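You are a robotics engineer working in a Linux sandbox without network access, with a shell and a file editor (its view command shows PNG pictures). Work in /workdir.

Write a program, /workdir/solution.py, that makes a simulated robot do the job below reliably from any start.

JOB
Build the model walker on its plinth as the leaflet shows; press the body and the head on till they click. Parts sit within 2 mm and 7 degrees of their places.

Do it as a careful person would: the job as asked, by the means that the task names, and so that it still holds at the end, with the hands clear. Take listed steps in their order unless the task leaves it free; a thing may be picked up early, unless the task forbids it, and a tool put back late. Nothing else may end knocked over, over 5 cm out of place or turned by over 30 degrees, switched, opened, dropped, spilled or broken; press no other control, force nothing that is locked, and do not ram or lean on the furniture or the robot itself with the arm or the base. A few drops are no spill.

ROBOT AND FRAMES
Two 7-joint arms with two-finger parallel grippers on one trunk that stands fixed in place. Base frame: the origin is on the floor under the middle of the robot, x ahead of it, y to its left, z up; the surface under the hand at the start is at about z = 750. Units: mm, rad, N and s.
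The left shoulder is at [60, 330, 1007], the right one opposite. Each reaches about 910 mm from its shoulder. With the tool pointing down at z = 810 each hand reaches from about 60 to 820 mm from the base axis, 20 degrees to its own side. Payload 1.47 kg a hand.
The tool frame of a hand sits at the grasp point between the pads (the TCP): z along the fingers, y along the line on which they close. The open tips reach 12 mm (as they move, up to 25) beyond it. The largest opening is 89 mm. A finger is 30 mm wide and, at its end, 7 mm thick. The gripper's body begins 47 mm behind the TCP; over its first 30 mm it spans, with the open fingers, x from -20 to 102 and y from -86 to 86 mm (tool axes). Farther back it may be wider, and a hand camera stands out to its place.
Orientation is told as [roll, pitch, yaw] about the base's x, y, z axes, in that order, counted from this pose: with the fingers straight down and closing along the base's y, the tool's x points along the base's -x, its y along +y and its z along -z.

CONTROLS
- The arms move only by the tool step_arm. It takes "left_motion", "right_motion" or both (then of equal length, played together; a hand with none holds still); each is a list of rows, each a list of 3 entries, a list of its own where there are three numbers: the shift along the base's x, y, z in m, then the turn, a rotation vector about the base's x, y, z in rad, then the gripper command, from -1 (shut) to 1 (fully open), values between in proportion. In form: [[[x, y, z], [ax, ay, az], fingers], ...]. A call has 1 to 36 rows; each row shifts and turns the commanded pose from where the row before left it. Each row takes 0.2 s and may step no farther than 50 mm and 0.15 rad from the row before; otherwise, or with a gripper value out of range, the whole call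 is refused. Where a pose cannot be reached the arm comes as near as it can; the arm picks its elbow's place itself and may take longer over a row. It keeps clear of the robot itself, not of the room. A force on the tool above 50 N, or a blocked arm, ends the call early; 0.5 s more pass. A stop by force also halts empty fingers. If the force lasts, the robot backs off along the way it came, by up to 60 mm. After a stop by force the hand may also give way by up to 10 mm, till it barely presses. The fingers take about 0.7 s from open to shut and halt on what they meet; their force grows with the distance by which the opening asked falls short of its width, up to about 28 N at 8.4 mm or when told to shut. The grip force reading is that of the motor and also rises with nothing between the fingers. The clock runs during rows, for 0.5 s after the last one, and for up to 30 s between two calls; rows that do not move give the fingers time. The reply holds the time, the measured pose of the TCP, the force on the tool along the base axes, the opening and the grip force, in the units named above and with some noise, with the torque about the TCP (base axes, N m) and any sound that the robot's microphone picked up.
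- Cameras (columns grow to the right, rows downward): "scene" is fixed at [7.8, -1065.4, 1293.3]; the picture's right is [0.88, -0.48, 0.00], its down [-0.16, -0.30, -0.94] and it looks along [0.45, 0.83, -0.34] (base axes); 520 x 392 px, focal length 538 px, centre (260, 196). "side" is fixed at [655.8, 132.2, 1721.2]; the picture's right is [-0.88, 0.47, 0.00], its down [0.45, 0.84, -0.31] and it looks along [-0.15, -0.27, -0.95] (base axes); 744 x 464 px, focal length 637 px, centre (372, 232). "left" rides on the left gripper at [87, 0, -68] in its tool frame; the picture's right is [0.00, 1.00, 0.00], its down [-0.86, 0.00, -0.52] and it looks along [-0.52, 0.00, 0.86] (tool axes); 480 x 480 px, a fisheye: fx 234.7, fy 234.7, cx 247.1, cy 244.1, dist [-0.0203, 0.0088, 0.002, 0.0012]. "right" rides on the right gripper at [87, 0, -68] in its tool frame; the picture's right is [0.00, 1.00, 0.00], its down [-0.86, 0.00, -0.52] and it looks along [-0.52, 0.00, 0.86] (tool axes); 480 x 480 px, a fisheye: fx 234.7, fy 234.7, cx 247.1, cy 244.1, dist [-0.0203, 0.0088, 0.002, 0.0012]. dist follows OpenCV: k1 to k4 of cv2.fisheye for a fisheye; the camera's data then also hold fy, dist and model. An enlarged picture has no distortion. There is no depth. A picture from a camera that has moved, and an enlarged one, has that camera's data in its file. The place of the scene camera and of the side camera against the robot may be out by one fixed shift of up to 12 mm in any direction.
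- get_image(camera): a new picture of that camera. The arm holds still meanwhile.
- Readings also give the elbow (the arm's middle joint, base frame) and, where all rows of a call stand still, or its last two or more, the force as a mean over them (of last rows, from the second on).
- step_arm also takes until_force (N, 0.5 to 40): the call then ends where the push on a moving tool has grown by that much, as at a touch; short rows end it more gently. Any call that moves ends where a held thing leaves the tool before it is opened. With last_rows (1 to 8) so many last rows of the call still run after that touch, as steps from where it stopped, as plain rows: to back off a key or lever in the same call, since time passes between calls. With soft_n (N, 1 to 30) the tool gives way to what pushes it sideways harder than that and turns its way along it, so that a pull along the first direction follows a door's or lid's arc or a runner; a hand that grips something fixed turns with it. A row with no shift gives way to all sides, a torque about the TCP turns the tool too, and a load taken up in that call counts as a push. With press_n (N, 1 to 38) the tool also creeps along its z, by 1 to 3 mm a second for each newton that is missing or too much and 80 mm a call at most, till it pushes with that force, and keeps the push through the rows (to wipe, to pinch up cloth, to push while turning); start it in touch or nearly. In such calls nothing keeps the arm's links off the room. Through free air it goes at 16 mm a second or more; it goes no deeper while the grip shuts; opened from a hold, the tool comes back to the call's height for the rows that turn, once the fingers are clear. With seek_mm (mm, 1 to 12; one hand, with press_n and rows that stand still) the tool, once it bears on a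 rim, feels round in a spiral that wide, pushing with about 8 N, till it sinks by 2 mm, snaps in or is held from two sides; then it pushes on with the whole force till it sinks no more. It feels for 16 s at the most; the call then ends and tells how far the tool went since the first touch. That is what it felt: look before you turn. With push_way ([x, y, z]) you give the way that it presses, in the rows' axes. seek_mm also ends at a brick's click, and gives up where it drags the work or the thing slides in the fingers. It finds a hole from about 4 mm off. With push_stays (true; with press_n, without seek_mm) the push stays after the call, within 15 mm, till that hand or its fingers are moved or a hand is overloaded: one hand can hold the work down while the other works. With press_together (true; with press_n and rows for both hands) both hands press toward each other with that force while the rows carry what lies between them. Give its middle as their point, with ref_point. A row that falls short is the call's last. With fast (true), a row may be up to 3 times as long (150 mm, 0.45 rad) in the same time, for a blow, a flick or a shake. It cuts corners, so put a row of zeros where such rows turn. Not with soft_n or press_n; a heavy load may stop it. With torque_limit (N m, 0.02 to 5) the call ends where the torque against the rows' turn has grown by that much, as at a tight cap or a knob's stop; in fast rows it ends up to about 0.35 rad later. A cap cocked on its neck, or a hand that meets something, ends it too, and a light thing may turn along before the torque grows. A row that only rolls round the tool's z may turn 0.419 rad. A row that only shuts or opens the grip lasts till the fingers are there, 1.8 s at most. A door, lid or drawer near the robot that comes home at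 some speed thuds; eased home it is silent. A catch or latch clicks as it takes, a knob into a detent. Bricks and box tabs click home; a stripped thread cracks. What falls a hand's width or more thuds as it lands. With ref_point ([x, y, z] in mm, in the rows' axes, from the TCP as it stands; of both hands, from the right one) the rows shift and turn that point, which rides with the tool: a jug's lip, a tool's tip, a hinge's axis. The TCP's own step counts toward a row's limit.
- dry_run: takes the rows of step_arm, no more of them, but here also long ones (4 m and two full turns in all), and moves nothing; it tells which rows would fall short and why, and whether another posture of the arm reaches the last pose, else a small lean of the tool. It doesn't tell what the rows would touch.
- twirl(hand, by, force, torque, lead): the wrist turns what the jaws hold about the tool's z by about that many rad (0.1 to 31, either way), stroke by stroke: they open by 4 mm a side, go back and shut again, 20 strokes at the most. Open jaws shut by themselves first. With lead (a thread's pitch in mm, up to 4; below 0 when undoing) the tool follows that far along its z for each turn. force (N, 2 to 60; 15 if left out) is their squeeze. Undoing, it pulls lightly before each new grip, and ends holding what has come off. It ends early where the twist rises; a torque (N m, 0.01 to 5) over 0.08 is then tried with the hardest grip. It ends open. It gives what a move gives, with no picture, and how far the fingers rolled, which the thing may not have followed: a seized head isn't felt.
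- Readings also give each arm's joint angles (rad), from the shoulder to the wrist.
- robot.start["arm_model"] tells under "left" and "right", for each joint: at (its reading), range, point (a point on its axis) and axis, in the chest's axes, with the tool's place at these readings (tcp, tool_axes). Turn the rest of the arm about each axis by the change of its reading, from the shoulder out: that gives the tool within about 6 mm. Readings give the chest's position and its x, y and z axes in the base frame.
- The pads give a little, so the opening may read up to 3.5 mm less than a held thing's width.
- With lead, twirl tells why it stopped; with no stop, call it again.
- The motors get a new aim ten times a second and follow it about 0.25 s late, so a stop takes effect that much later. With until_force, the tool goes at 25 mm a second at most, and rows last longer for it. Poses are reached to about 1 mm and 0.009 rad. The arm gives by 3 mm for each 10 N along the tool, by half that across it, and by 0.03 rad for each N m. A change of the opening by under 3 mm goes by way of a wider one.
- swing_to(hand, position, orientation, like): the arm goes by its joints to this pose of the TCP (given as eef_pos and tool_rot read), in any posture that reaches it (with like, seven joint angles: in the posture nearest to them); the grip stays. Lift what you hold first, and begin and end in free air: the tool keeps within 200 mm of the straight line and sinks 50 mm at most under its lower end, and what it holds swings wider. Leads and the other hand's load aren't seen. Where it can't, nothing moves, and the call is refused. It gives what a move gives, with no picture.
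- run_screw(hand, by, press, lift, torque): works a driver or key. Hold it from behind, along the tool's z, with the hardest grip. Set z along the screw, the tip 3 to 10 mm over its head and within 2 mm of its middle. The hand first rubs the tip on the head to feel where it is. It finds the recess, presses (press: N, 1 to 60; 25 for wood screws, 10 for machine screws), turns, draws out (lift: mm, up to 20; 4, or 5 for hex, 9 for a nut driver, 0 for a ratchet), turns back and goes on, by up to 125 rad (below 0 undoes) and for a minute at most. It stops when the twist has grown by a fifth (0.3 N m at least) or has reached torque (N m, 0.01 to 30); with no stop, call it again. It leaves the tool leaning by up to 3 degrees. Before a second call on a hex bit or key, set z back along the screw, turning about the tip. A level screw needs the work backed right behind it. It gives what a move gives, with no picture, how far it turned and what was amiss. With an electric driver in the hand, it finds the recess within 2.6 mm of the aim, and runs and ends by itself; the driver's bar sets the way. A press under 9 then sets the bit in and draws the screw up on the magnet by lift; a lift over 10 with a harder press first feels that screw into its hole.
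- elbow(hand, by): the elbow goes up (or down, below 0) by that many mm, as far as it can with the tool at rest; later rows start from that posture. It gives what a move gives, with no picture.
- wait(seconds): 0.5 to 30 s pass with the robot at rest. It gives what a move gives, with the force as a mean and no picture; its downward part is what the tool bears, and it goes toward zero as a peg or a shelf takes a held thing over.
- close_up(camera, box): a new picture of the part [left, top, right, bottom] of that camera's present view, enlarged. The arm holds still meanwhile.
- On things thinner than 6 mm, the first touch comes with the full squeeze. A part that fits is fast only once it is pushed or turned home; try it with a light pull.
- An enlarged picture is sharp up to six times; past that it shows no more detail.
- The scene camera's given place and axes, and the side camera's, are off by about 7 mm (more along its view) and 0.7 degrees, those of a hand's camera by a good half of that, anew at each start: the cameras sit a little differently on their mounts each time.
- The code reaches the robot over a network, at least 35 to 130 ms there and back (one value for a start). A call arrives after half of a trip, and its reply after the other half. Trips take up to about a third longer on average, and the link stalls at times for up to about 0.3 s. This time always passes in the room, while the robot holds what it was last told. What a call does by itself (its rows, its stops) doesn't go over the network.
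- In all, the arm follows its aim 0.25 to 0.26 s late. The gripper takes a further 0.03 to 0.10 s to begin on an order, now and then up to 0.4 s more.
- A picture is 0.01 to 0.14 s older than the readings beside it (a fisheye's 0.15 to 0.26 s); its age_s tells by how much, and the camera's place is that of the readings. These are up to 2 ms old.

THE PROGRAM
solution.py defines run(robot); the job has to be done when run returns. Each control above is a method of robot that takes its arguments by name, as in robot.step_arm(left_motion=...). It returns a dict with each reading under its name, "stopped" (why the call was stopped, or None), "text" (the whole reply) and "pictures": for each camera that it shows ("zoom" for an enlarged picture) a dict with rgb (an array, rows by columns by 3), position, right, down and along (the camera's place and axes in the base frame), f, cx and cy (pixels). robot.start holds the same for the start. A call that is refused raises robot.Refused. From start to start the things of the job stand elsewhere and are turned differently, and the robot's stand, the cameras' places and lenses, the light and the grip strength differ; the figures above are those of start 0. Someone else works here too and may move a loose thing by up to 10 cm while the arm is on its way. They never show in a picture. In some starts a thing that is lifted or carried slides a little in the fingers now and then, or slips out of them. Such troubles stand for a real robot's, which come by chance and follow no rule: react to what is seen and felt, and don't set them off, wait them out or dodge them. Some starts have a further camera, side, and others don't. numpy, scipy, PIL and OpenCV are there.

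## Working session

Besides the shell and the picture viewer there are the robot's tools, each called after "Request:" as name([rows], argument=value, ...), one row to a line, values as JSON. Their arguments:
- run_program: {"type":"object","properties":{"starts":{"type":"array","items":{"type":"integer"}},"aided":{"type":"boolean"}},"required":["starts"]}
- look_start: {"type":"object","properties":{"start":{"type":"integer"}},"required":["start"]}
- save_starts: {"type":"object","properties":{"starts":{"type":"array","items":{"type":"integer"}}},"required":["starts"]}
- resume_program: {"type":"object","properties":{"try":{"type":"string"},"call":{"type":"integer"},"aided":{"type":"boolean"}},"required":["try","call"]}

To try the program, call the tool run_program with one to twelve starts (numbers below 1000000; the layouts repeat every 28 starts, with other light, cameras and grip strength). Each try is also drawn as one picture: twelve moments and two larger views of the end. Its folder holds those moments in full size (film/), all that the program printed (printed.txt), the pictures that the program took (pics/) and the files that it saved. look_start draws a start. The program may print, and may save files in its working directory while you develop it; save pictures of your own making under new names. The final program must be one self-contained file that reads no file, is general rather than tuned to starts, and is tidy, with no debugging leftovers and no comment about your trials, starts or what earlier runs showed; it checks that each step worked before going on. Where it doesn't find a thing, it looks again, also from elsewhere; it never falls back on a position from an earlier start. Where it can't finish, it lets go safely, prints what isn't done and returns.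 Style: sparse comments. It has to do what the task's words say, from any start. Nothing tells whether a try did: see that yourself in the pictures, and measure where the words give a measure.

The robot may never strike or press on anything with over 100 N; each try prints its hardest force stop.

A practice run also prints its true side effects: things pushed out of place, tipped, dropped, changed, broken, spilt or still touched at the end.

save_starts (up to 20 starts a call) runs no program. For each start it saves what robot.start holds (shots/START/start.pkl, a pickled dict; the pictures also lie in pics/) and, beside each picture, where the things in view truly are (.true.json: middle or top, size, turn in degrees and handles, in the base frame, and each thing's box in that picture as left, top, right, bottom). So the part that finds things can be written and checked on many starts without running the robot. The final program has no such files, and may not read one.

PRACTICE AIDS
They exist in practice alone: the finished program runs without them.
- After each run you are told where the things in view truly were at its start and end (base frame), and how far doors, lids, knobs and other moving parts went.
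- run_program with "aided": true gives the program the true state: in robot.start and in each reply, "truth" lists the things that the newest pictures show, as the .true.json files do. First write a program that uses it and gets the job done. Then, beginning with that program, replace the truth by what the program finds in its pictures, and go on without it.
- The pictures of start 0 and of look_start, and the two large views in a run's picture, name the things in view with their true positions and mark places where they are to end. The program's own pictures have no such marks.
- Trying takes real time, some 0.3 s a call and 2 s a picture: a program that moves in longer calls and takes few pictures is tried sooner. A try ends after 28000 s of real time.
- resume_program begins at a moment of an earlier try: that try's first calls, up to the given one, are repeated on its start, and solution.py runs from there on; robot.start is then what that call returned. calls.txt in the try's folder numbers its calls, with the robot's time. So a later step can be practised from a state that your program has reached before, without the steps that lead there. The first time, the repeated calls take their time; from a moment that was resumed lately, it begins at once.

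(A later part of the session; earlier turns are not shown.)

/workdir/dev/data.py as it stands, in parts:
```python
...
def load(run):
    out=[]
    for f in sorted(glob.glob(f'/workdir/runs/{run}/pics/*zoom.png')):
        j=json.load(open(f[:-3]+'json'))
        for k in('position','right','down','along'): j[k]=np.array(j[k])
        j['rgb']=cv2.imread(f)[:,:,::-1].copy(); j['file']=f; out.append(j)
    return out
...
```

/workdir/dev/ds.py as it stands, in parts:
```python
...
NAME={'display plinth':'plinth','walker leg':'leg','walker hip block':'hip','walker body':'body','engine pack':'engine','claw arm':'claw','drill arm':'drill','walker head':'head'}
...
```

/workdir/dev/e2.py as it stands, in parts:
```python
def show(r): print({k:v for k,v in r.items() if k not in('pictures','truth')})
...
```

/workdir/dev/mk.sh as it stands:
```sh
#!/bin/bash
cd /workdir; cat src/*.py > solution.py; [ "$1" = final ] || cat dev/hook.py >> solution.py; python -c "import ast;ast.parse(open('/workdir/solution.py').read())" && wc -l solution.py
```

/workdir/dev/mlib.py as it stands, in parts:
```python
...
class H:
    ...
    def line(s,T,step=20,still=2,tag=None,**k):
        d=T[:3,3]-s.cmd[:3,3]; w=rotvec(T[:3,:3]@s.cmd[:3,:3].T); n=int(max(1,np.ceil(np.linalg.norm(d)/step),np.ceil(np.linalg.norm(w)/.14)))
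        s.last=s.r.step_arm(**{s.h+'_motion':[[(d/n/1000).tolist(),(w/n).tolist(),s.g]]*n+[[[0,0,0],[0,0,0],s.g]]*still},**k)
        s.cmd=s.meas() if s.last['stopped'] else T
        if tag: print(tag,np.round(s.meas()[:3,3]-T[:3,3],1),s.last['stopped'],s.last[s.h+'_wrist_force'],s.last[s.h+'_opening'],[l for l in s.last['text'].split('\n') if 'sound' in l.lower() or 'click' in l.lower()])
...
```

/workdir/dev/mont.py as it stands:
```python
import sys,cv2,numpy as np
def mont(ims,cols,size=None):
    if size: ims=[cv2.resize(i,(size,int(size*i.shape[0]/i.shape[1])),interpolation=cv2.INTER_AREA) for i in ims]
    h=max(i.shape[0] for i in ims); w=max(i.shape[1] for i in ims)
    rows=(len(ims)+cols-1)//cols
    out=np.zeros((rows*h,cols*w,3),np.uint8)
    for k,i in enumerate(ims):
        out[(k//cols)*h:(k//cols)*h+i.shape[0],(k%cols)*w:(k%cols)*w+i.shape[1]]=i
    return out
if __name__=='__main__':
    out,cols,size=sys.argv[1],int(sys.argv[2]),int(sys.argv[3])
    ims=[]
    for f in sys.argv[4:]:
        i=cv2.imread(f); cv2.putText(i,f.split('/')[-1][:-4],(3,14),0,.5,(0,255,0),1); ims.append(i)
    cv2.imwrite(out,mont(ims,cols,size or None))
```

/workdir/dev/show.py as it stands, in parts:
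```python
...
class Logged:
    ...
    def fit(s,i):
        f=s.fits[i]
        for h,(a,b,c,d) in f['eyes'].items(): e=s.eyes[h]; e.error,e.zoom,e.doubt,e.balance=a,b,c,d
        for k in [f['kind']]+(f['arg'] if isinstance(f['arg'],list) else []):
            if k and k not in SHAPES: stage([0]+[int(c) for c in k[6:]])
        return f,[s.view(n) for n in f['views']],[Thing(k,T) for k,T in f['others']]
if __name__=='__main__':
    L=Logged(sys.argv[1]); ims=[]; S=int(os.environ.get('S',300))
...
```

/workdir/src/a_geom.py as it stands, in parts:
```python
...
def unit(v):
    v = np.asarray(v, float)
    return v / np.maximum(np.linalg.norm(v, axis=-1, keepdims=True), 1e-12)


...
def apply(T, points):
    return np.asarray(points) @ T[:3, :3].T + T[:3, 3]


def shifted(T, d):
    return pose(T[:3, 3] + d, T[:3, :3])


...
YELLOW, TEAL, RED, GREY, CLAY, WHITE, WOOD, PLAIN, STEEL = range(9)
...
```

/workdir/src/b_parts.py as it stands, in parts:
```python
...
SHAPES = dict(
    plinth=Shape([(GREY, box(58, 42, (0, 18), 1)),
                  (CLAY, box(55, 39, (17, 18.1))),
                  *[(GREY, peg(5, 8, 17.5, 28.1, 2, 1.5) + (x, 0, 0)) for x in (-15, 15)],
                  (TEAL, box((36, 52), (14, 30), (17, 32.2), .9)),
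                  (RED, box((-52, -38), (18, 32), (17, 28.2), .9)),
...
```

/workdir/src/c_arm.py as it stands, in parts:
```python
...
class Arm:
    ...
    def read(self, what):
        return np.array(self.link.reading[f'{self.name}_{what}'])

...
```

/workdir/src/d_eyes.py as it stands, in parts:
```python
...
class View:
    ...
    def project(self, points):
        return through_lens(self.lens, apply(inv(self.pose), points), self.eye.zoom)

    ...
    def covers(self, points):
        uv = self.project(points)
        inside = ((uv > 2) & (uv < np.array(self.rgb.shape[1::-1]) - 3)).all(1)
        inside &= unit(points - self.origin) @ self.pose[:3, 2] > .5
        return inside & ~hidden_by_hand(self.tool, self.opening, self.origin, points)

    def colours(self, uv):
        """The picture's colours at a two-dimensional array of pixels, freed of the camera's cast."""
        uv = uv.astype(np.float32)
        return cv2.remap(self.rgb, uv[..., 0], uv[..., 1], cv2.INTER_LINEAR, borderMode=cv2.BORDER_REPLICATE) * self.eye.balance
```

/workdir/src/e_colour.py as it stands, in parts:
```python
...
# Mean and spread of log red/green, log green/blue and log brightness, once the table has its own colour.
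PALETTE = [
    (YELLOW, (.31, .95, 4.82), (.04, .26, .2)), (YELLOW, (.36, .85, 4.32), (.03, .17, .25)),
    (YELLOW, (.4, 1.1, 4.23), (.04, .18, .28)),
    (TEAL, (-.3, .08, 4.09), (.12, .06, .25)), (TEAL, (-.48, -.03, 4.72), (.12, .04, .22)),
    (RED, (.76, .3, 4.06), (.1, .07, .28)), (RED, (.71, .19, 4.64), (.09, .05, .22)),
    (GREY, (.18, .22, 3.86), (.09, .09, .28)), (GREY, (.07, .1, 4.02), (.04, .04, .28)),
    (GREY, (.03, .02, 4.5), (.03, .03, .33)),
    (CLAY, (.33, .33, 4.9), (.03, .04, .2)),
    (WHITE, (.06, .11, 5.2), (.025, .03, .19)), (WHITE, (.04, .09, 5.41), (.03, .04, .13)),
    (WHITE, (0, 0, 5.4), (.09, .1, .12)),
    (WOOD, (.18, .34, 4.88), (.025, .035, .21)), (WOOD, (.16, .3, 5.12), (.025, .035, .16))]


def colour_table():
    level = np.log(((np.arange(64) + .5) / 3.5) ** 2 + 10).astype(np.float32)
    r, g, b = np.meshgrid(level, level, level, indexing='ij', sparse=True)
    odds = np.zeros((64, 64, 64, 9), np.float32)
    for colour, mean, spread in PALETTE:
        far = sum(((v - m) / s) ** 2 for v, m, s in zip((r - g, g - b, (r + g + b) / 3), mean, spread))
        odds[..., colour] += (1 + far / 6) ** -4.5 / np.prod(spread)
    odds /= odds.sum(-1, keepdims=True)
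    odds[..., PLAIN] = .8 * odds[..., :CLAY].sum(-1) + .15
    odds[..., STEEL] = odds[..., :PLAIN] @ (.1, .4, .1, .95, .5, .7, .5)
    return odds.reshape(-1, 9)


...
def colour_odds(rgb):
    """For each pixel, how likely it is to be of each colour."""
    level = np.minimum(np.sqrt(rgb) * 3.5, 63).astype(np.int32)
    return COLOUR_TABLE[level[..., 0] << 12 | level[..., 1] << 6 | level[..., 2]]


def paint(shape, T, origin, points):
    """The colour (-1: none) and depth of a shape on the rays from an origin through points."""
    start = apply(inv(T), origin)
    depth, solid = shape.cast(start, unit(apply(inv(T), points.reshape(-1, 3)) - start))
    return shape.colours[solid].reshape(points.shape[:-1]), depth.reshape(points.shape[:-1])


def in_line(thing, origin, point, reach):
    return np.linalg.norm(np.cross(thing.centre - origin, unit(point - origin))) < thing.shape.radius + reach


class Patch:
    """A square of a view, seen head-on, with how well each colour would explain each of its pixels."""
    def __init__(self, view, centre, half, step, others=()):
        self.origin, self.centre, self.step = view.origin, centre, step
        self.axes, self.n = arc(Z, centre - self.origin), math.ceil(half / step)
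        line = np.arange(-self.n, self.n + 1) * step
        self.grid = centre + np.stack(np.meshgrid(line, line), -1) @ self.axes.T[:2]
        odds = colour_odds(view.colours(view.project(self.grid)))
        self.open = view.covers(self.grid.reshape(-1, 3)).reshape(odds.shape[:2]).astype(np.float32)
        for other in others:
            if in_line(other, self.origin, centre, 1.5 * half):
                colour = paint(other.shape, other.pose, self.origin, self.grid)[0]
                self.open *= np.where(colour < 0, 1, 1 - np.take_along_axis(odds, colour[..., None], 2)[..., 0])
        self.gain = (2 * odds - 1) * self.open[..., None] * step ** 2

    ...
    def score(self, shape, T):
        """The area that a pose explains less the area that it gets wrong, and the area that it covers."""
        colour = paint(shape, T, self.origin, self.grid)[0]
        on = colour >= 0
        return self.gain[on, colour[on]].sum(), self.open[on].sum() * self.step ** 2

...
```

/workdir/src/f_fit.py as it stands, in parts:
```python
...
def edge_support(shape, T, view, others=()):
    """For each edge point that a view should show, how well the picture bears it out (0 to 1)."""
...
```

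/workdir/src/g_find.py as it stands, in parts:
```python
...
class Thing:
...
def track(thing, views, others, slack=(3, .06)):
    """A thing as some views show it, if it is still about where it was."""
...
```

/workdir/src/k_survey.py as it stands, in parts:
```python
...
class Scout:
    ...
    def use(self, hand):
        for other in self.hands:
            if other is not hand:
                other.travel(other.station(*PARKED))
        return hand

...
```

```bash
cd /workdir; dev/mk.sh; cat dev/ds.py
```

```text
2054 solution.py
import sys,json,glob,pickle,time,os
sys.path.insert(0,'/workdir/dev')
os.environ.setdefault('OMP_NUM_THREADS','1'); os.environ.setdefault('OPENBLAS_NUM_THREADS','1')
for _f in sorted(glob.glob('/workdir/src/*.py')): exec(compile(open(_f).read(),_f,'exec'))
from mont import mont
NAME={'display plinth':'plinth','walker leg':'leg','walker hip block':'hip','walker body':'body','engine pack':'engine','claw arm':'claw','drill arm':'drill','walker head':'head'}
RUNS=sorted(glob.glob('/workdir/runs/01[45]_*'))
def readpic(f):
    j=json.load(open(f[:-3]+'json'))
    for k in('position','right','down','along','dist'):
        if k in j: j[k]=np.array(j[k])
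    j['rgb']=cv2.imread(f)[:,:,::-1].copy(); return j
class Run:
    def __init__(s,d):
        s.d=d; s.start=int(d.split('start')[1]); J=json.load(open(d+'/meta.json')); s.meta=J['meta']
        s.truth=[]
        for t in J['truth']:
            if not any(u['name']==t['name'] and np.linalg.norm(np.subtract(u['centre'],t['centre']))<6 for u in s.truth): s.truth.append(t)
        s.parts=[t for t in s.truth if t['name'] in NAME]
        class R: start=pickle.load(open(f'/workdir/shots/{s.start%28}/start.pkl','rb')); Refused=ValueError
        s.link=Link(R); s.arms={h:Arm(s.link,h) for h in('left','right')}; s.eyes={h:Eye(a) for h,a in s.arms.items()}
        F=[f for f in sorted(glob.glob(d+'/pics/*.png')) if '/000_' not in f]; s.views=[]
        for m,f in zip(s.meta,F):
            v=View(s.eyes[m['hand']],readpic(f),np.array(m['tool']),m['opening']); v.tag=m['tag']; v.point=np.array(m['point']); v.hand=m['hand']; v.file=f; s.views.append(v)
    def of(s,t,tags=('part','near','calib')): return [v for v in s.views if v.tag in tags and np.linalg.norm(v.point-t['centre'])<6]
def tpose(t):
    sh=SHAPES[NAME[t['name']]]; R=rot(Z*np.radians(t['yaw'])); p=np.array(t['centre'])-R@sh.centre; p[2]=t['foot_top_z'][0]; return pose(p,R)
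def overlay(view,shape,T,size=200,others=(),text='',margin=1.15):
    c=apply(T,shape.centre); uv=view.project(c[None])[0]; r=shape.radius/view.grain(c)*margin; k=size/2/r
    im=cv2.warpAffine(view.rgb[:,:,::-1],np.array([[-k,0,size/2+k*uv[0]],[0,-k,size/2+k*uv[1]]]),(size,size),flags=cv2.INTER_LINEAR)
    im=(255*(im/255.)**.8).astype(np.uint8)
    e=outline(shape,T,view,others)
    if len(e[0]):
        for p in (uv-view.project(e[0]))*k+size/2: im[int(np.clip(round(p[1]),0,size-1)),int(np.clip(round(p[0]),0,size-1))]=(0,255,0)
    cv2.putText(im,text,(2,12),0,.4,(255,0,255),1); return im
def balance(r):
    for v in r.views[:2]:
        G=np.stack(np.meshgrid(np.arange(330,760,8.),np.arange(-480,480,8.),[750.]),-1)[:,:,0]
        c=v.colours(v.project(G)).reshape(-1,3)[v.covers(G.reshape(-1,3))]; k=c[:,2]/(c[:,0]+1); w=c[np.abs(k-np.percentile(k,35))<.06]
        v.eye.balance=TABLE_COLOUR/np.median(w,0)
```

```bash
cd /workdir; python - <<'E'
def sub(f,a,b,n=1):
    s=open('src/'+f).read(); assert s.count(a)>=1,(f,a); s=s.replace(a,b) if n==0 else s.replace(a,b,n); open('src/'+f,'w').write(s)
sub('e_colour.py','''        for other in others:
            if in_line(other, self.origin, centre, 1.5 * half):
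                colour = paint(other.shape, other.pose, self.origin, self.grid)[0]
                self.open *= np.where(colour < 0, 1, 1 - np.take_along_axis(odds, colour[..., None], 2)[..., 0])
''','''        self.screen = np.full(self.open.shape, np.inf)
        for other in others:
            if in_line(other, self.origin, centre, 1.5 * half):
                colour, depth = paint(other.shape, other.pose, self.origin, self.grid)
                self.open *= np.where(colour < 0, 1, 1 - np.take_along_axis(odds, colour[..., None], 2)[..., 0])
                self.screen = np.minimum(self.screen, depth)
        self.open *= self.screen > np.linalg.norm(self.grid - self.origin, axis=-1) - 5
''')
sub('e_colour.py','''        colour = paint(shape, T, self.origin, self.grid)[0]
        on = colour >= 0
''','''        colour, depth = paint(shape, T, self.origin, self.grid)
        on = depth < self.screen
''')
E
cat > dev/pix.py <<'E'
"""collects labelled pixels from logged fits -> /tmp/pix.pkl"""
exec(open('/workdir/dev/show.py').read().split("if __name__")[0])
out=[]
for d in sys.argv[1:]:
    L=Logged(d); seen=set()
    for i,f in enumerate(L.fits):
        if not f['kind'] or f['kind'] not in NAME.values() or f['name']!='track': continue
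        f,V,O=L.fit(i); sh=SHAPES[f['kind']]
        for v in V:
            if (v.n,f['kind']) in seen or v.eye.doubt>2: continue
            seen.add((v.n,f['kind']))
            e=edge_support(sh,f['T'],v,O)
            if len(e)<25 or e.mean()<.6: continue
            c=apply(f['T'],sh.centre); P=Patch(v,c,sh.radius,sh.radius/40,O)
            col,dep=paint(sh,f['T'],v.origin,P.grid); col=np.where((dep<P.screen-1)&v.covers(P.grid.reshape(-1,3)).reshape(col.shape),col,-1).astype(np.float32)
            k=np.ones((3,3)); pure=(cv2.erode(col,k)==cv2.dilate(col,k))&(col>=0)
            rgb=v.colours(v.project(P.grid))
            out.append(dict(run=d,fit=i,kind=f['kind'],far=np.linalg.norm(c-v.origin),rgb=rgb[pure],col=col[pure].astype(int),mean=v.rgb.mean()))
pickle.dump(out,open('/tmp/pix.pkl','wb')); print(len(out))
E
time python dev/pix.py 019_start34 019_start35 019_start29 019_start30
cat > /tmp/pp.py <<'E'
exec(open('/workdir/dev/ds.py').read())
D=pickle.load(open('/tmp/pix.pkl','rb'))
ims=[]
cols={0:(0,200,255),1:(200,160,0),2:(0,0,255),3:(160,160,160),4:(120,160,255)}
for near in (1,0):
    row=[]
    for a,b,ra,rb in((0,1,(-1,1.2),(-.4,1.6)),(0,2,(-1,1.2),(2.4,5.6)),(1,2,(-.4,1.6),(2.4,5.6))):
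        im=np.zeros((450,500,3),np.uint8)
        for d in D:
            if (d['far']<200)!=near: continue
            l=np.log(d['rgb']+10); F=np.c_[l[:,0]-l[:,1],l[:,1]-l[:,2],l.mean(1)]
            for p,c in list(zip(F,d['col']))[::12]:
                if c in cols: im[int(np.clip(450-450*(p[b]-rb[0])/(rb[1]-rb[0]),0,449)),int(np.clip(500*(p[a]-ra[0])/(ra[1]-ra[0]),0,499))]=cols[c]
        for c,m,s in PALETTE:
            cv2.ellipse(im,(int(500*(m[a]-ra[0])/(ra[1]-ra[0])),int(450-450*(m[b]-rb[0])/(rb[1]-rb[0]))),(int(500*s[a]/(ra[1]-ra[0])),int(450*s[b]/(rb[1]-rb[0]))),0,0,360,(0,255,0) if c<5 else (255,0,255),1)
        row.append(im)
    ims.append(np.hstack(row))
cv2.imwrite('/tmp/v.png',np.vstack(ims))
for near in (1,0):
  for c in range(5):
    o=np.vstack([colour_odds(d['rgb'][d['col']==c]) for d in D if (d['far']<200)==near]); print(near,c,len(o),o.mean(0)[:7].round(2))
E
python /tmp/pp.py
```

```text
870
1 0 128613 [0.97 0.   0.   0.02 0.   0.   0.  ]
1 1 60047 [0.  0.9 0.  0.1 0.  0.  0. ]
1 2 102495 [0.   0.   0.96 0.03 0.   0.   0.  ]
1 3 147066 [0.   0.01 0.02 0.95 0.   0.   0.01]
1 4 28976 [0.09 0.   0.02 0.06 0.83 0.   0.  ]
0 0 108731 [1. 0. 0. 0. 0. 0. 0.]
0 1 20766 [0.   0.89 0.   0.1  0.   0.   0.01]
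0 2 57429 [0. 0. 1. 0. 0. 0. 0.]
0 3 148959 [0.01 0.01 0.02 0.95 0.   0.   0.01]
0 4 138891 [0.07 0.   0.01 0.03 0.89 0.   0.  ]
real	0m24.753s
user	0m23.893s
sys	0m0.305s
```

View /tmp/v.png

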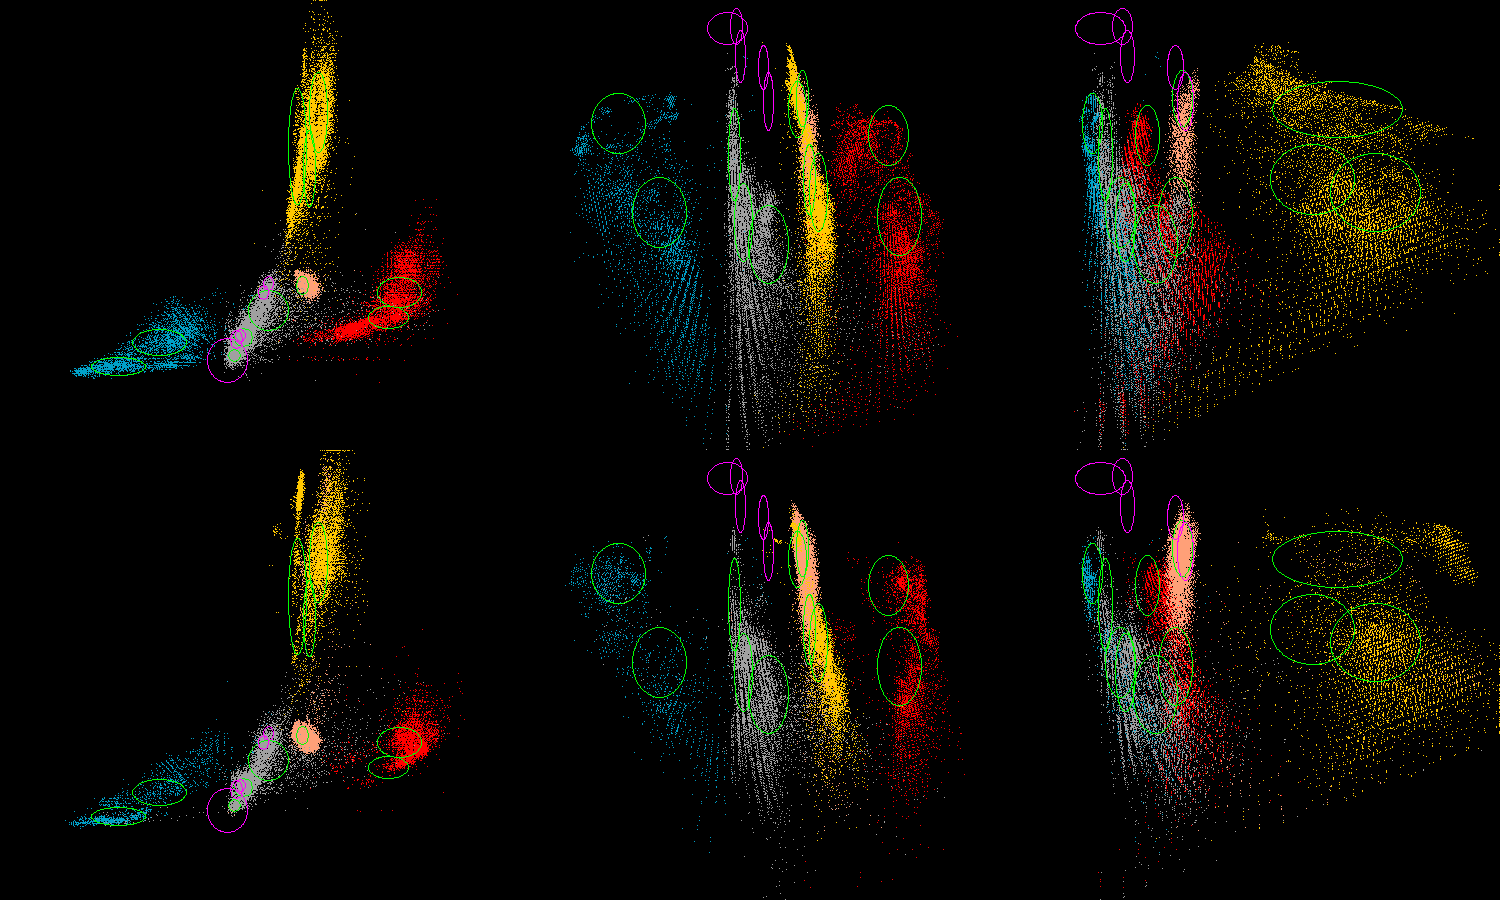

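```bash
cd /workdir; python - <<'E'
s=open('src/e_colour.py').read()
a=s.index('PALETTE = ['); b=s.index('def colour_table')
s=s[:a]+'''PALETTE = [
    (YELLOW, (.31, .95, 4.82), (.04, .26, .2)), (YELLOW, (.36, .85, 4.32), (.03, .17, .25)),
    (YELLOW, (.4, 1.1, 4.23), (.04, .18, .28)), (YELLOW, (.38, .72, 3.4), (.05, .17, .3)),
    (TEAL, (-.3, .08, 4.09), (.12, .06, .25)), (TEAL, (-.48, -.03, 4.72), (.12, .04, .22)),
    (TEAL, (-.17, .1, 3.5), (.07, .06, .3)),
    (RED, (.76, .3, 4.06), (.1, .07, .28)), (RED, (.68, .19, 4.64), (.1, .05, .22)),
    (RED, (.7, .28, 3.35), (.11, .1, .3)),
    (GREY, (.18, .22, 3.86), (.08, .09, .28)), (GREY, (.07, .1, 4.02), (.04, .04, .28)),
    (GREY, (.03, .02, 4.5), (.03, .03, .33)), (GREY, (.1, .13, 3.1), (.07, .08, .33)),
    (CLAY, (.33, .33, 4.9), (.03, .04, .2)), (CLAY, (.38, .33, 4.4), (.035, .04, .22)),
    (WHITE, (.06, .11, 5.2), (.025, .03, .19)), (WHITE, (.04, .09, 5.41), (.03, .04, .13)),
    (WHITE, (0, 0, 5.4), (.09, .1, .12)),
    (WOOD, (.18, .34, 4.88), (.025, .035, .21)), (WOOD, (.16, .3, 5.12), (.025, .035, .16))]


'''+s[b:]
open('src/e_colour.py','w').write(s)
E
python /tmp/pp.py
cat > dev/t_track.py <<'E'
"""replays logged tracks (positives) and displaced ones (negatives)"""
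exec(open('/workdir/dev/show.py').read().split("if __name__")[0])
rng=np.random.default_rng(0); R=[]
for d in sys.argv[1:]:
    L=Logged(d)
    for i,f in enumerate(L.fits):
        if f['name']!='track': continue
        f,V,O=L.fit(i); sh=SHAPES[f['kind']]; a=(f['slack'],) if f['slack'] else ()
        t=track(Thing(f['kind'],f['T0']),V,O,*a)
        c=[x for x in V[0].truth if NAME.get(x['name'])==t.kind]; err=min([np.linalg.norm(t.centre-x['centre']) for x in c]+[99])
        R.append((d,i,t.kind,len(V),t.agreement,t.area,err,0))
        if i%4==0:
            T=shifted(f['T0'],np.r_[unit(rng.normal(size=2)),0]*rng.uniform(15,45)); t=track(Thing(f['kind'],T),V,O,*a)
            R.append((d,i,t.kind,len(V),t.agreement,t.area,min([np.linalg.norm(t.centre-x['centre']) for x in c]+[99]),1))
pickle.dump(R,open('/tmp/tr_%s.pkl'%sys.argv[1],'wb'))
E
(python dev/t_track.py 019_start34 019_start29 & python dev/t_track.py 019_start35 019_start30; wait)
cat > /tmp/tp.py <<'E'
import pickle,glob,cv2,numpy as np
R=sum([pickle.load(open(f,'rb')) for f in glob.glob('/tmp/tr_*.pkl')],[])
im=np.zeros((600,1200,3),np.uint8)
for g in np.arange(0,1.01,.1):
    cv2.line(im,(int(600+600*g),0),(int(600+600*g),600),(50,50,50)); cv2.line(im,(0,int(600-600*g)),(1200,int(600-600*g)),(50,50,50))
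for d,i,k,n,a,area,err,neg in R:
    cv2.circle(im,(int(600+600*a[0]),int(600-600*a[1])),3 if area>250 else 1,(0,255,0) if err<4 else (0,0,255) if err>8 else (0,200,255),1)
    if not neg and err<4 and (a[0]<.55 or a[1]<.52) or err>4 and a[0]>.35 and a[1]>.45: print(d[-2:],i,k,n,np.round(a,2),int(area),round(err,1),neg,end=' | ')
cv2.imwrite('/tmp/v.png',im)
E
python /tmp/tp.py
```

```text
1 0 128613 [0.99 0.   0.   0.01 0.   0.   0.  ]
1 1 60047 [0.   0.97 0.   0.02 0.   0.   0.  ]
1 2 102495 [0.01 0.   0.98 0.01 0.   0.   0.  ]
1 3 147066 [0.01 0.02 0.03 0.92 0.   0.   0.01]
1 4 28976 [0.03 0.   0.01 0.01 0.96 0.   0.  ]
0 0 108731 [1. 0. 0. 0. 0. 0. 0.]
0 1 20766 [0.   0.93 0.   0.06 0.   0.   0.01]
0 2 57429 [0. 0. 1. 0. 0. 0. 0.]
0 3 148959 [0.02 0.02 0.02 0.93 0.01 0.   0.01]
0 4 138891 [0.05 0.   0.01 0.01 0.93 0.   0.  ]
34 36 leg 2 [0.74 0.48] 2501 9.3 1 | 34 82 engine 1 [0.42 0.36] 1270 1.8 0 | 34 138 hip 2 [0.54 0.71] 344 0.9 0 | 34 149 hip 2 [0.55 0.69] 346 1.0 0 | 34 173 engine 1 [0.49 0.46] 1190 1.3 0 | 34 192 claw 1 [0.85 0.76] 1853 4.2 0 | 34 192 claw 1 [0.84 0.76] 1853 4.5 1 | 34 199 body 1 [0.49 0.65] 414 1.7 0 | 34 204 hip 2 [0.55 0.77] 364 1.1 0 | 34 226 hip 2 [0.5  0.75] 363 1.3 0 | 29 40 leg 1 [0.74 0.  ] 250 1.9 0 | 29 40 leg 1 [0.53 0.59] 85 9.6 1 | 29 45 hip 1 [0.09 0.01] 13 3.6 0 | 29 47 hip 1 [0. 0.] 0 0.6 0 | 29 48 hip 1 [0. 0.] 0 0.6 0 | 35 56 hip 1 [0.18 0.69] 319 1.5 0 | 35 66 hip 1 [0.28 0.68] 273 1.6 0 | 35 84 hip 1 [0.33 0.52] 580 0.7 0 | 35 92 hip 1 [0.54 0.7 ] 537 0.8 0 | 35 94 hip 1 [0.42 0.59] 311 1.1 0 | 35 95 hip 1 [0.08 0.79] 14 1.6 0 | 35 136 leg 2 [0.74 0.56] 1932 6.8 1 | 35 158 engine 1 [0.49 0.48] 1187 1.6 0 | 35 173 body 1 [0.47 0.67] 621 2.0 0 | 35 178 hip 2 [0.46 0.65] 628 1.0 0 | 35 180 engine 2 [0.53 0.68] 2049 1.2 0 | 35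 187 body 1 [0.49 0.84] 633 1.2 0 | 35 192 hip 2 [0.46 0.67] 620 0.9 0 | 35 194 engine 2 [0.54 0.68] 2047 0.7 0 | 35 203 hip 2 [0.45 0.69] 627 0.9 0 | 35 205 engine 2 [0.54 0.68] 2038 0.7 0 | 35 212 body 1 [0.47 0.78] 599 1.0 0 | 35 212 body 1 [0.46 0.6 ] 695 12.9 1 | 35 216 leg 2 [0.64 0.58] 1734 9.8 1 | 35 217 hip 2 [0.47 0.68] 599 1.4 0 | 35 219 engine 2 [0.53 0.67] 2065 0.6 0 | 35 228 hip 2 [0.46 0.7 ] 612 1.5 0 | 35 230 engine 2 [0.53 0.68] 2056 0.7 0 | 35 244 plinth 2 [0.54 0.71] 11869 1.5 0 | 35 247 plinth 2 [0.54 0.71] 11821 1.4 0 | 35 252 plinth 2 [0.46 0.72] 11315 1.5 0 | 35 253 plinth 2 [0.55 0.71] 11804 1.5 0 | 35 256 plinth 2 [0.53 0.71] 11798 1.5 0 | 35 261 plinth 2 [0.46 0.72] 11352 1.3 0 | 35 262 plinth 2 [0.54 0.71] 11818 1.6 0 | 35 267 plinth 2 [0.46 0.74] 11310 1.1 0 | 35 268 plinth 2 [0.55 0.71] 11770 1.5 0 | 35 271 plinth 2 [0.54 0.71] 11806 1.6 0 | 35 276 plinth 2 [0.47 0.72] 11357 1.5 0 | 35 277 plinth 2 [0.54 0.71] 11816 1.5 0 | 35 282 plinth 2 [0.46 0.72] 11333 1.4 0 | 35 283 plinth 2 [0.55 0.71] 11821 1.3 0 | 35 286 plinth 2 [0.54 0.7 ] 11823 1.2 0 | 35 291 plinth 2 [0.46 0.73] 11351 1.4 0 | 35 292 plinth 2 [0.54 0.71] 11823 1.5 0 | 35 297 plinth 2 [0.46 0.72] 11351 1.3 0 | 35 298 plinth 2 [0.54 0.71] 11782 1.4 0 | 35 301 plinth 2 [0.54 0.71] 11839 1.5 0 | 35 306 plinth 2 [0.46 0.72] 11344 1.5 0 | 35 307 plinth 2 [0.54 0.7 ] 11812 1.6 0 | 35 312 plinth 2 [0.46 0.72] 11322 1.6 0 | 35 313 plinth 2 [0.54 0.71] 11820 1.5 0 | 35 318 plinth 2 [0.46 0.73] 11373 1.2 0 | 30 148 leg 2 [0.69 0.49] 1271 8.0 1 | 
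```

View /tmp/v.png

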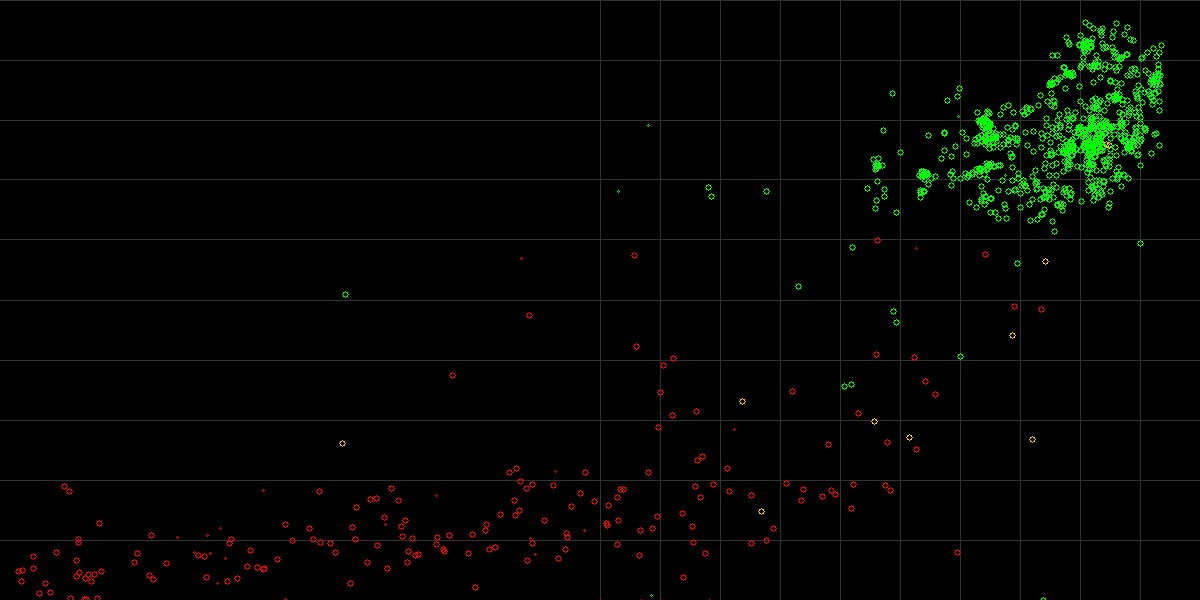

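```bash
cd /workdir; python dev/show.py 019_start34 82 173 83 192 193 && cp /tmp/v.png /tmp/a.png; python dev/show.py 019_start29 40 44 45 46 47 && cp /tmp/v.png /tmp/b.png; python dev/show.py 019_start35 84 92 94 95 158 ; python -c "
import cv2,numpy as np
cv2.imwrite('/tmp/v.png',np.vstack([cv2.imread(f) for f in ('/tmp/a.png','/tmp/b.png','/tmp/v.png')]))"; grep -h "grasp" runs/019_start*/log.txt | awk '{print $5,$6,$7,$8,$9,$10,$11,$12,$13,$14}' | sort | uniq -c | sort -k2,2 -k1,1nr | awk '$1>0' | head -50
```

```text
      7 body w50.1 slant 0 tip [-0 -1 23] flaw 0.34
      1 body w47.9 slant 29 tip [-0 -0 27] flaw 0.71
      1 body w50.1 slant 20 tip [-0 -1 21] flaw 0.31
      1 body w50.1 slant 38 tip [-0 -2 21] flaw 0.31
     27 claw w24.0 slant 0 tip [-12 -0 22] flaw 0.68
      1 claw w24.0 slant 13 tip [8 -0 33] flaw 0.46
      1 claw w24.0 slant 16 tip [9 -0 39] flaw 0.46
      1 claw w24.0 slant 31 tip [-0 -0 40] flaw 0.64
      1 claw w24.0 slant 43 tip [-11 -0 28] flaw 0.89
     28 engine w34.0 slant 0 tip [0 12 18] flaw 0.67
      1 engine w34.0 slant 59 tip [0 10 19] flaw 0.76
      3 hip w49.0 slant 0 tip [-0 -1 8] flaw 0.43
      1 hip w30.0 slant 0 tip [-8 -2 8] flaw 0.77
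      1 hip w49.0 slant 12 tip [-0 -0 8] flaw 0.42
      6 leg w16.2 slant 0 tip [4 -0 38] flaw 0.72
      4 leg w16.2 slant 0 tip [-0 -0 38] flaw 0.62
      4 plinth w16.0 slant 0 tip [0 -0 20] flaw 0.82
```

View /tmp/v.png

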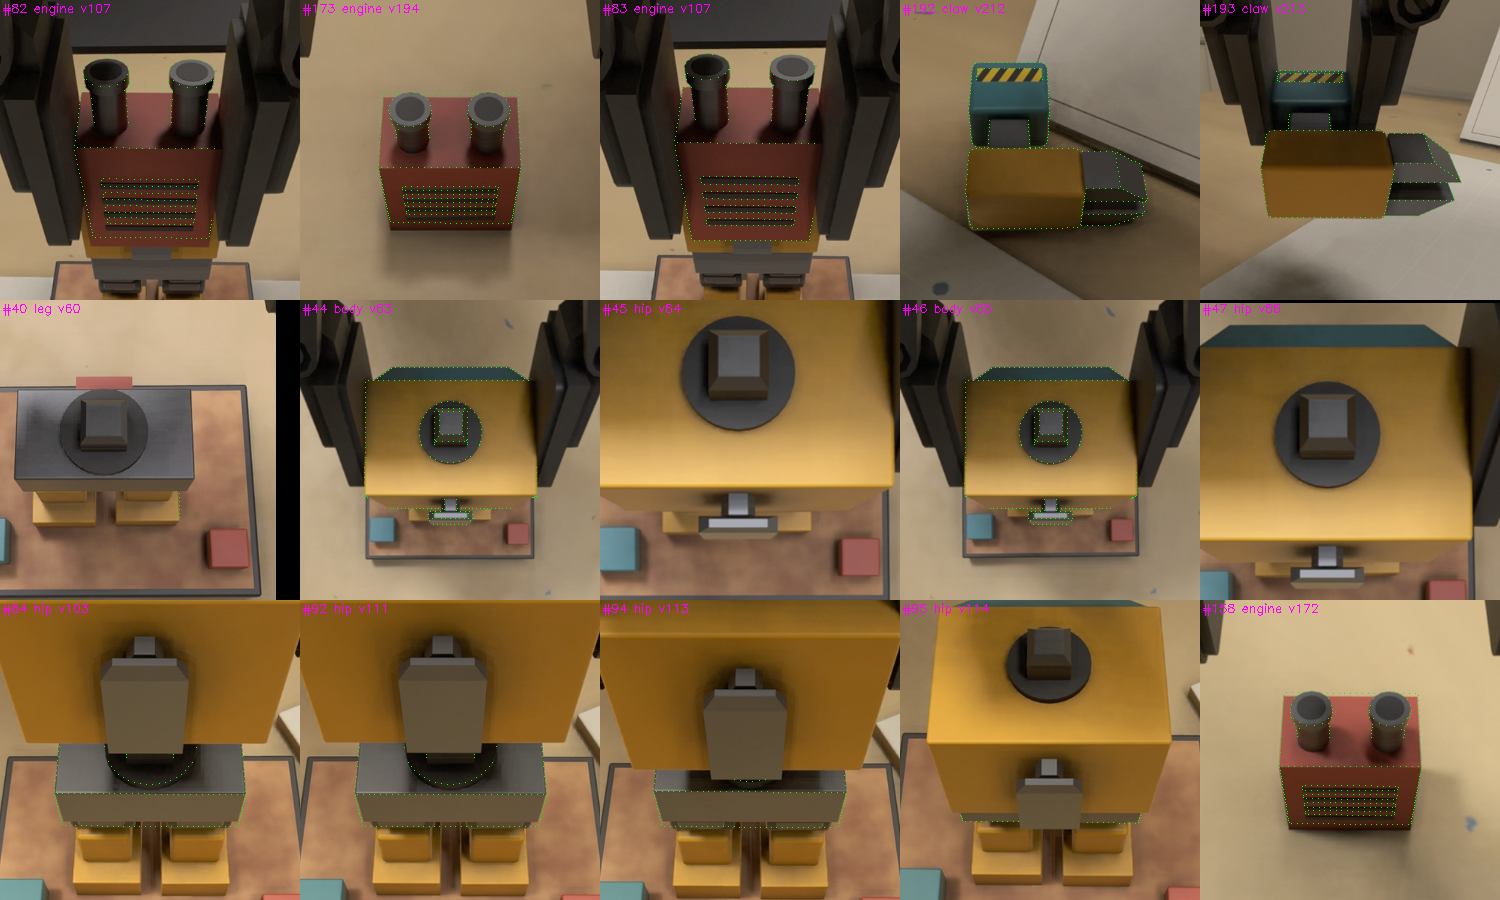

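```bash
cd /workdir; for s in 34 35; do grep -B5 -A22 -E "TROUBLE (the .* has left|the swing was stopped: stopped \(left hand\): the held)" runs/019_start$s/log.txt | grep -E "grasp|left the|STOPPED|recog|=> True op|step .*(thud|held)" | cut -c1-175; echo; done; grep -h -E "track .* moved ([3-9]|[1-9][0-9])\." runs/019_start*/log.txt | grep -v DOUBT | cut -c1-120 | head -30
```

```text
  313 c198      => True op 49.6
  319 c201    swing_to STOPPED/HEARD stopped (right hand): the held thing left the tool; the commanded pose is now the measured one thud
  319 c201    TROUBLE the swing was stopped: stopped (right hand): the held thing left the tool; the commanded pose is now the measured one
  319 c201    TROUBLE the hip has left the fingers
  329 c211    #57 recog hip [572 -105 772] ag 90/78  riv [925] err [0.6 -0.1 -1.6] yaw -0.3 tilt 0.1/0 v [86, 85] 2.8s
  329 c211    grasp right hip w30.0 slant 0 tip [-8 -2 8] flaw 0.77
  345 c218      => True op 30.0
  580 c400    swing_to STOPPED/HEARD None thud
  581 c401    swing_to STOPPED/HEARD stopped (left hand): the held thing left the tool; the commanded pose is now the measured one None
  581 c401    TROUBLE the swing was stopped: stopped (left hand): the held thing left the tool; the commanded pose is now the measured one
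  581 c401    TROUBLE the engine has left the fingers
  586 c410    #125 recog engine [555 112 768] ag 80/83  riv [621] err [1.1 0.1 -0.8] yaw -0.1 tilt 89.9/90 v [144, 145] 3.1s
  586 c410    grasp right engine w34.0 slant 59 tip [0 10 19] flaw 0.76
  614 c418      => True op 33.7
  843 c585    grasp left claw w24.0 slant 0 tip [-12 -0 22] flaw 0.68
  859 c592      => True op 23.6
  861 c593    TROUBLE the claw has left the fingers
  862 c594    swing_to STOPPED/HEARD stopped (left hand): the held thing left the tool; the commanded pose is now the measured one None
  862 c594    TROUBLE the swing was stopped: stopped (left hand): the held thing left the tool; the commanded pose is now the measured one
  868 c603    #190 recog drill [750 92 760] ag 66/47 DOUBT riv [433] err [170.2 351.5 -24.3] yaw -24.9 tilt 73.9/0 v [208, 209] 3.7s
  868 c605    #191 recog claw [766 71 760] ag 85/70  riv [] err [1.4 0.3 -1.4] yaw 0.8 tilt 73.8/74 v [210, 211] 3.2s
  868 c605    grasp left claw w24.0 slant 31 tip [-0 -0 40] flaw 0.64
  892 c612      => True op 24.5

   58 c46   grasp right plinth w16.0 slant 0 tip [0 -0 20] flaw 0.82
  108 c53     => True op 16.2
  110 c54   step [0.0 0.0 50.0] uf None -> [662.4 -45.3 852.7] F [0.4 -0.1 0.0] op 0.1 stopped in row 6 (right hand): the held thing left the tool; 
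  110 c54   TROUBLE the plinth has left the fingers
  115 c61     #13 recog plinth [663 -44 775] ag 82/85  riv [] err [0.4 0.8 -0.5] yaw -0.1 tilt 0.1/0 v [36, 35] 2.0s
  115 c61   grasp right plinth w16.0 slant 0 tip [0 -0 20] flaw 0.82
  131 c68     => True op 15.9
  149 c80     grasp left leg w16.2 slant 0 tip [-0 -0 38] flaw 0.62
  161 c87       => True op 15.7
  267 c170      => True op 50.1
  272 c172    swing_to STOPPED/HEARD stopped (right hand): the held thing left the tool; the commanded pose is now the measured one None
  272 c172    TROUBLE the swing was stopped: stopped (right hand): the held thing left the tool; the commanded pose is now the measured one
  272 c172    TROUBLE the body has left the fingers
  280 c182    #48 recog body [409 -58 774] ag 90/66  riv [1198] err [-1.3 0.5 -1.1] yaw 126.8 tilt 89.9/90 v [67, 66] 2.6s
  280 c182    grasp left body w47.9 slant 29 tip [-0 -0 27] flaw 0.71
  298 c189      => True op 47.5

  550 c402    #117 track engine [391 -49 943] ag 67/77  moved 3.5/0.4 err [0.5 0.7 -0.4] yaw 0.3 tilt 0.6/1 v [130] 0.1s
  302 c192    #50 track engine [528 88 950] ag 78/82  moved 3.4/0.6 err [-1.9 -1.6 0.6] yaw -0.2 tilt 0.8/1 v [68] 0.1s
  661 c432      #130 track claw [415 92 774] ag 85/80  moved 3.2/0.4 err [-1.6 0.4 -1.1] yaw 0.5 tilt 0.5/0 v [124] 0.2s
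  432 c285    #80 track engine [536 -92 953] ag 66/76  moved 4.0/0.3 err [1.3 0.6 -1.0] yaw 0.4 tilt 0.2/0 v [105] 0.1s
  524 c354    #103 track engine [535 -92 946] ag 65/81  moved 4.3/2.3 err [1.5 0.5 -1.0] yaw 0.4 tilt 2.3/2 v [125] 0.1s
  620 c422      #127 track engine [524 79 829] ag 80/86  moved 3.3/2.8 err [0.2 0.1 -2.0] yaw -0.9 tilt 2.6/2 v [147] 0.
  915 c628      #195 track claw [531 74 768] ag 91/78  moved 3.1/0.2 err [0.7 -0.8 -2.0] yaw 1.2 tilt 74.0/74 v [215] 0.
  928 c635    #196 track claw [493 -45 950] ag 83/77  moved 3.7/1.6 err [0.9 -0.8 -1.1] yaw -0.0 tilt 1.1/1 v [216] 0.1s
 1042 c718      #229 track claw [415 136 775] ag 83/82  moved 6.1/0.5 err [0.5 -1.5 -0.5] yaw 0.1 tilt 0.2/0 v [239] 0.1
 1056 c727    #231 track claw [492 -46 948] ag 81/83  moved 4.8/2.7 err [1.0 0.5 -0.6] yaw -0.3 tilt 2.7/3 v [241] 0.1s
 1000 c693    #213 track claw [461 49 941] ag 73/71  moved 4.0/2.2 err [0.2 -0.6 0.3] yaw 0.8 tilt 1.3/1 v [219] 0.2s
 1077 c746    #232 track claw [462 48 937] ag 79/72  moved 7.9/2.1 err [0.1 -0.4 0.3] yaw 0.3 tilt 1.8/2 v [232] 0.2s
```

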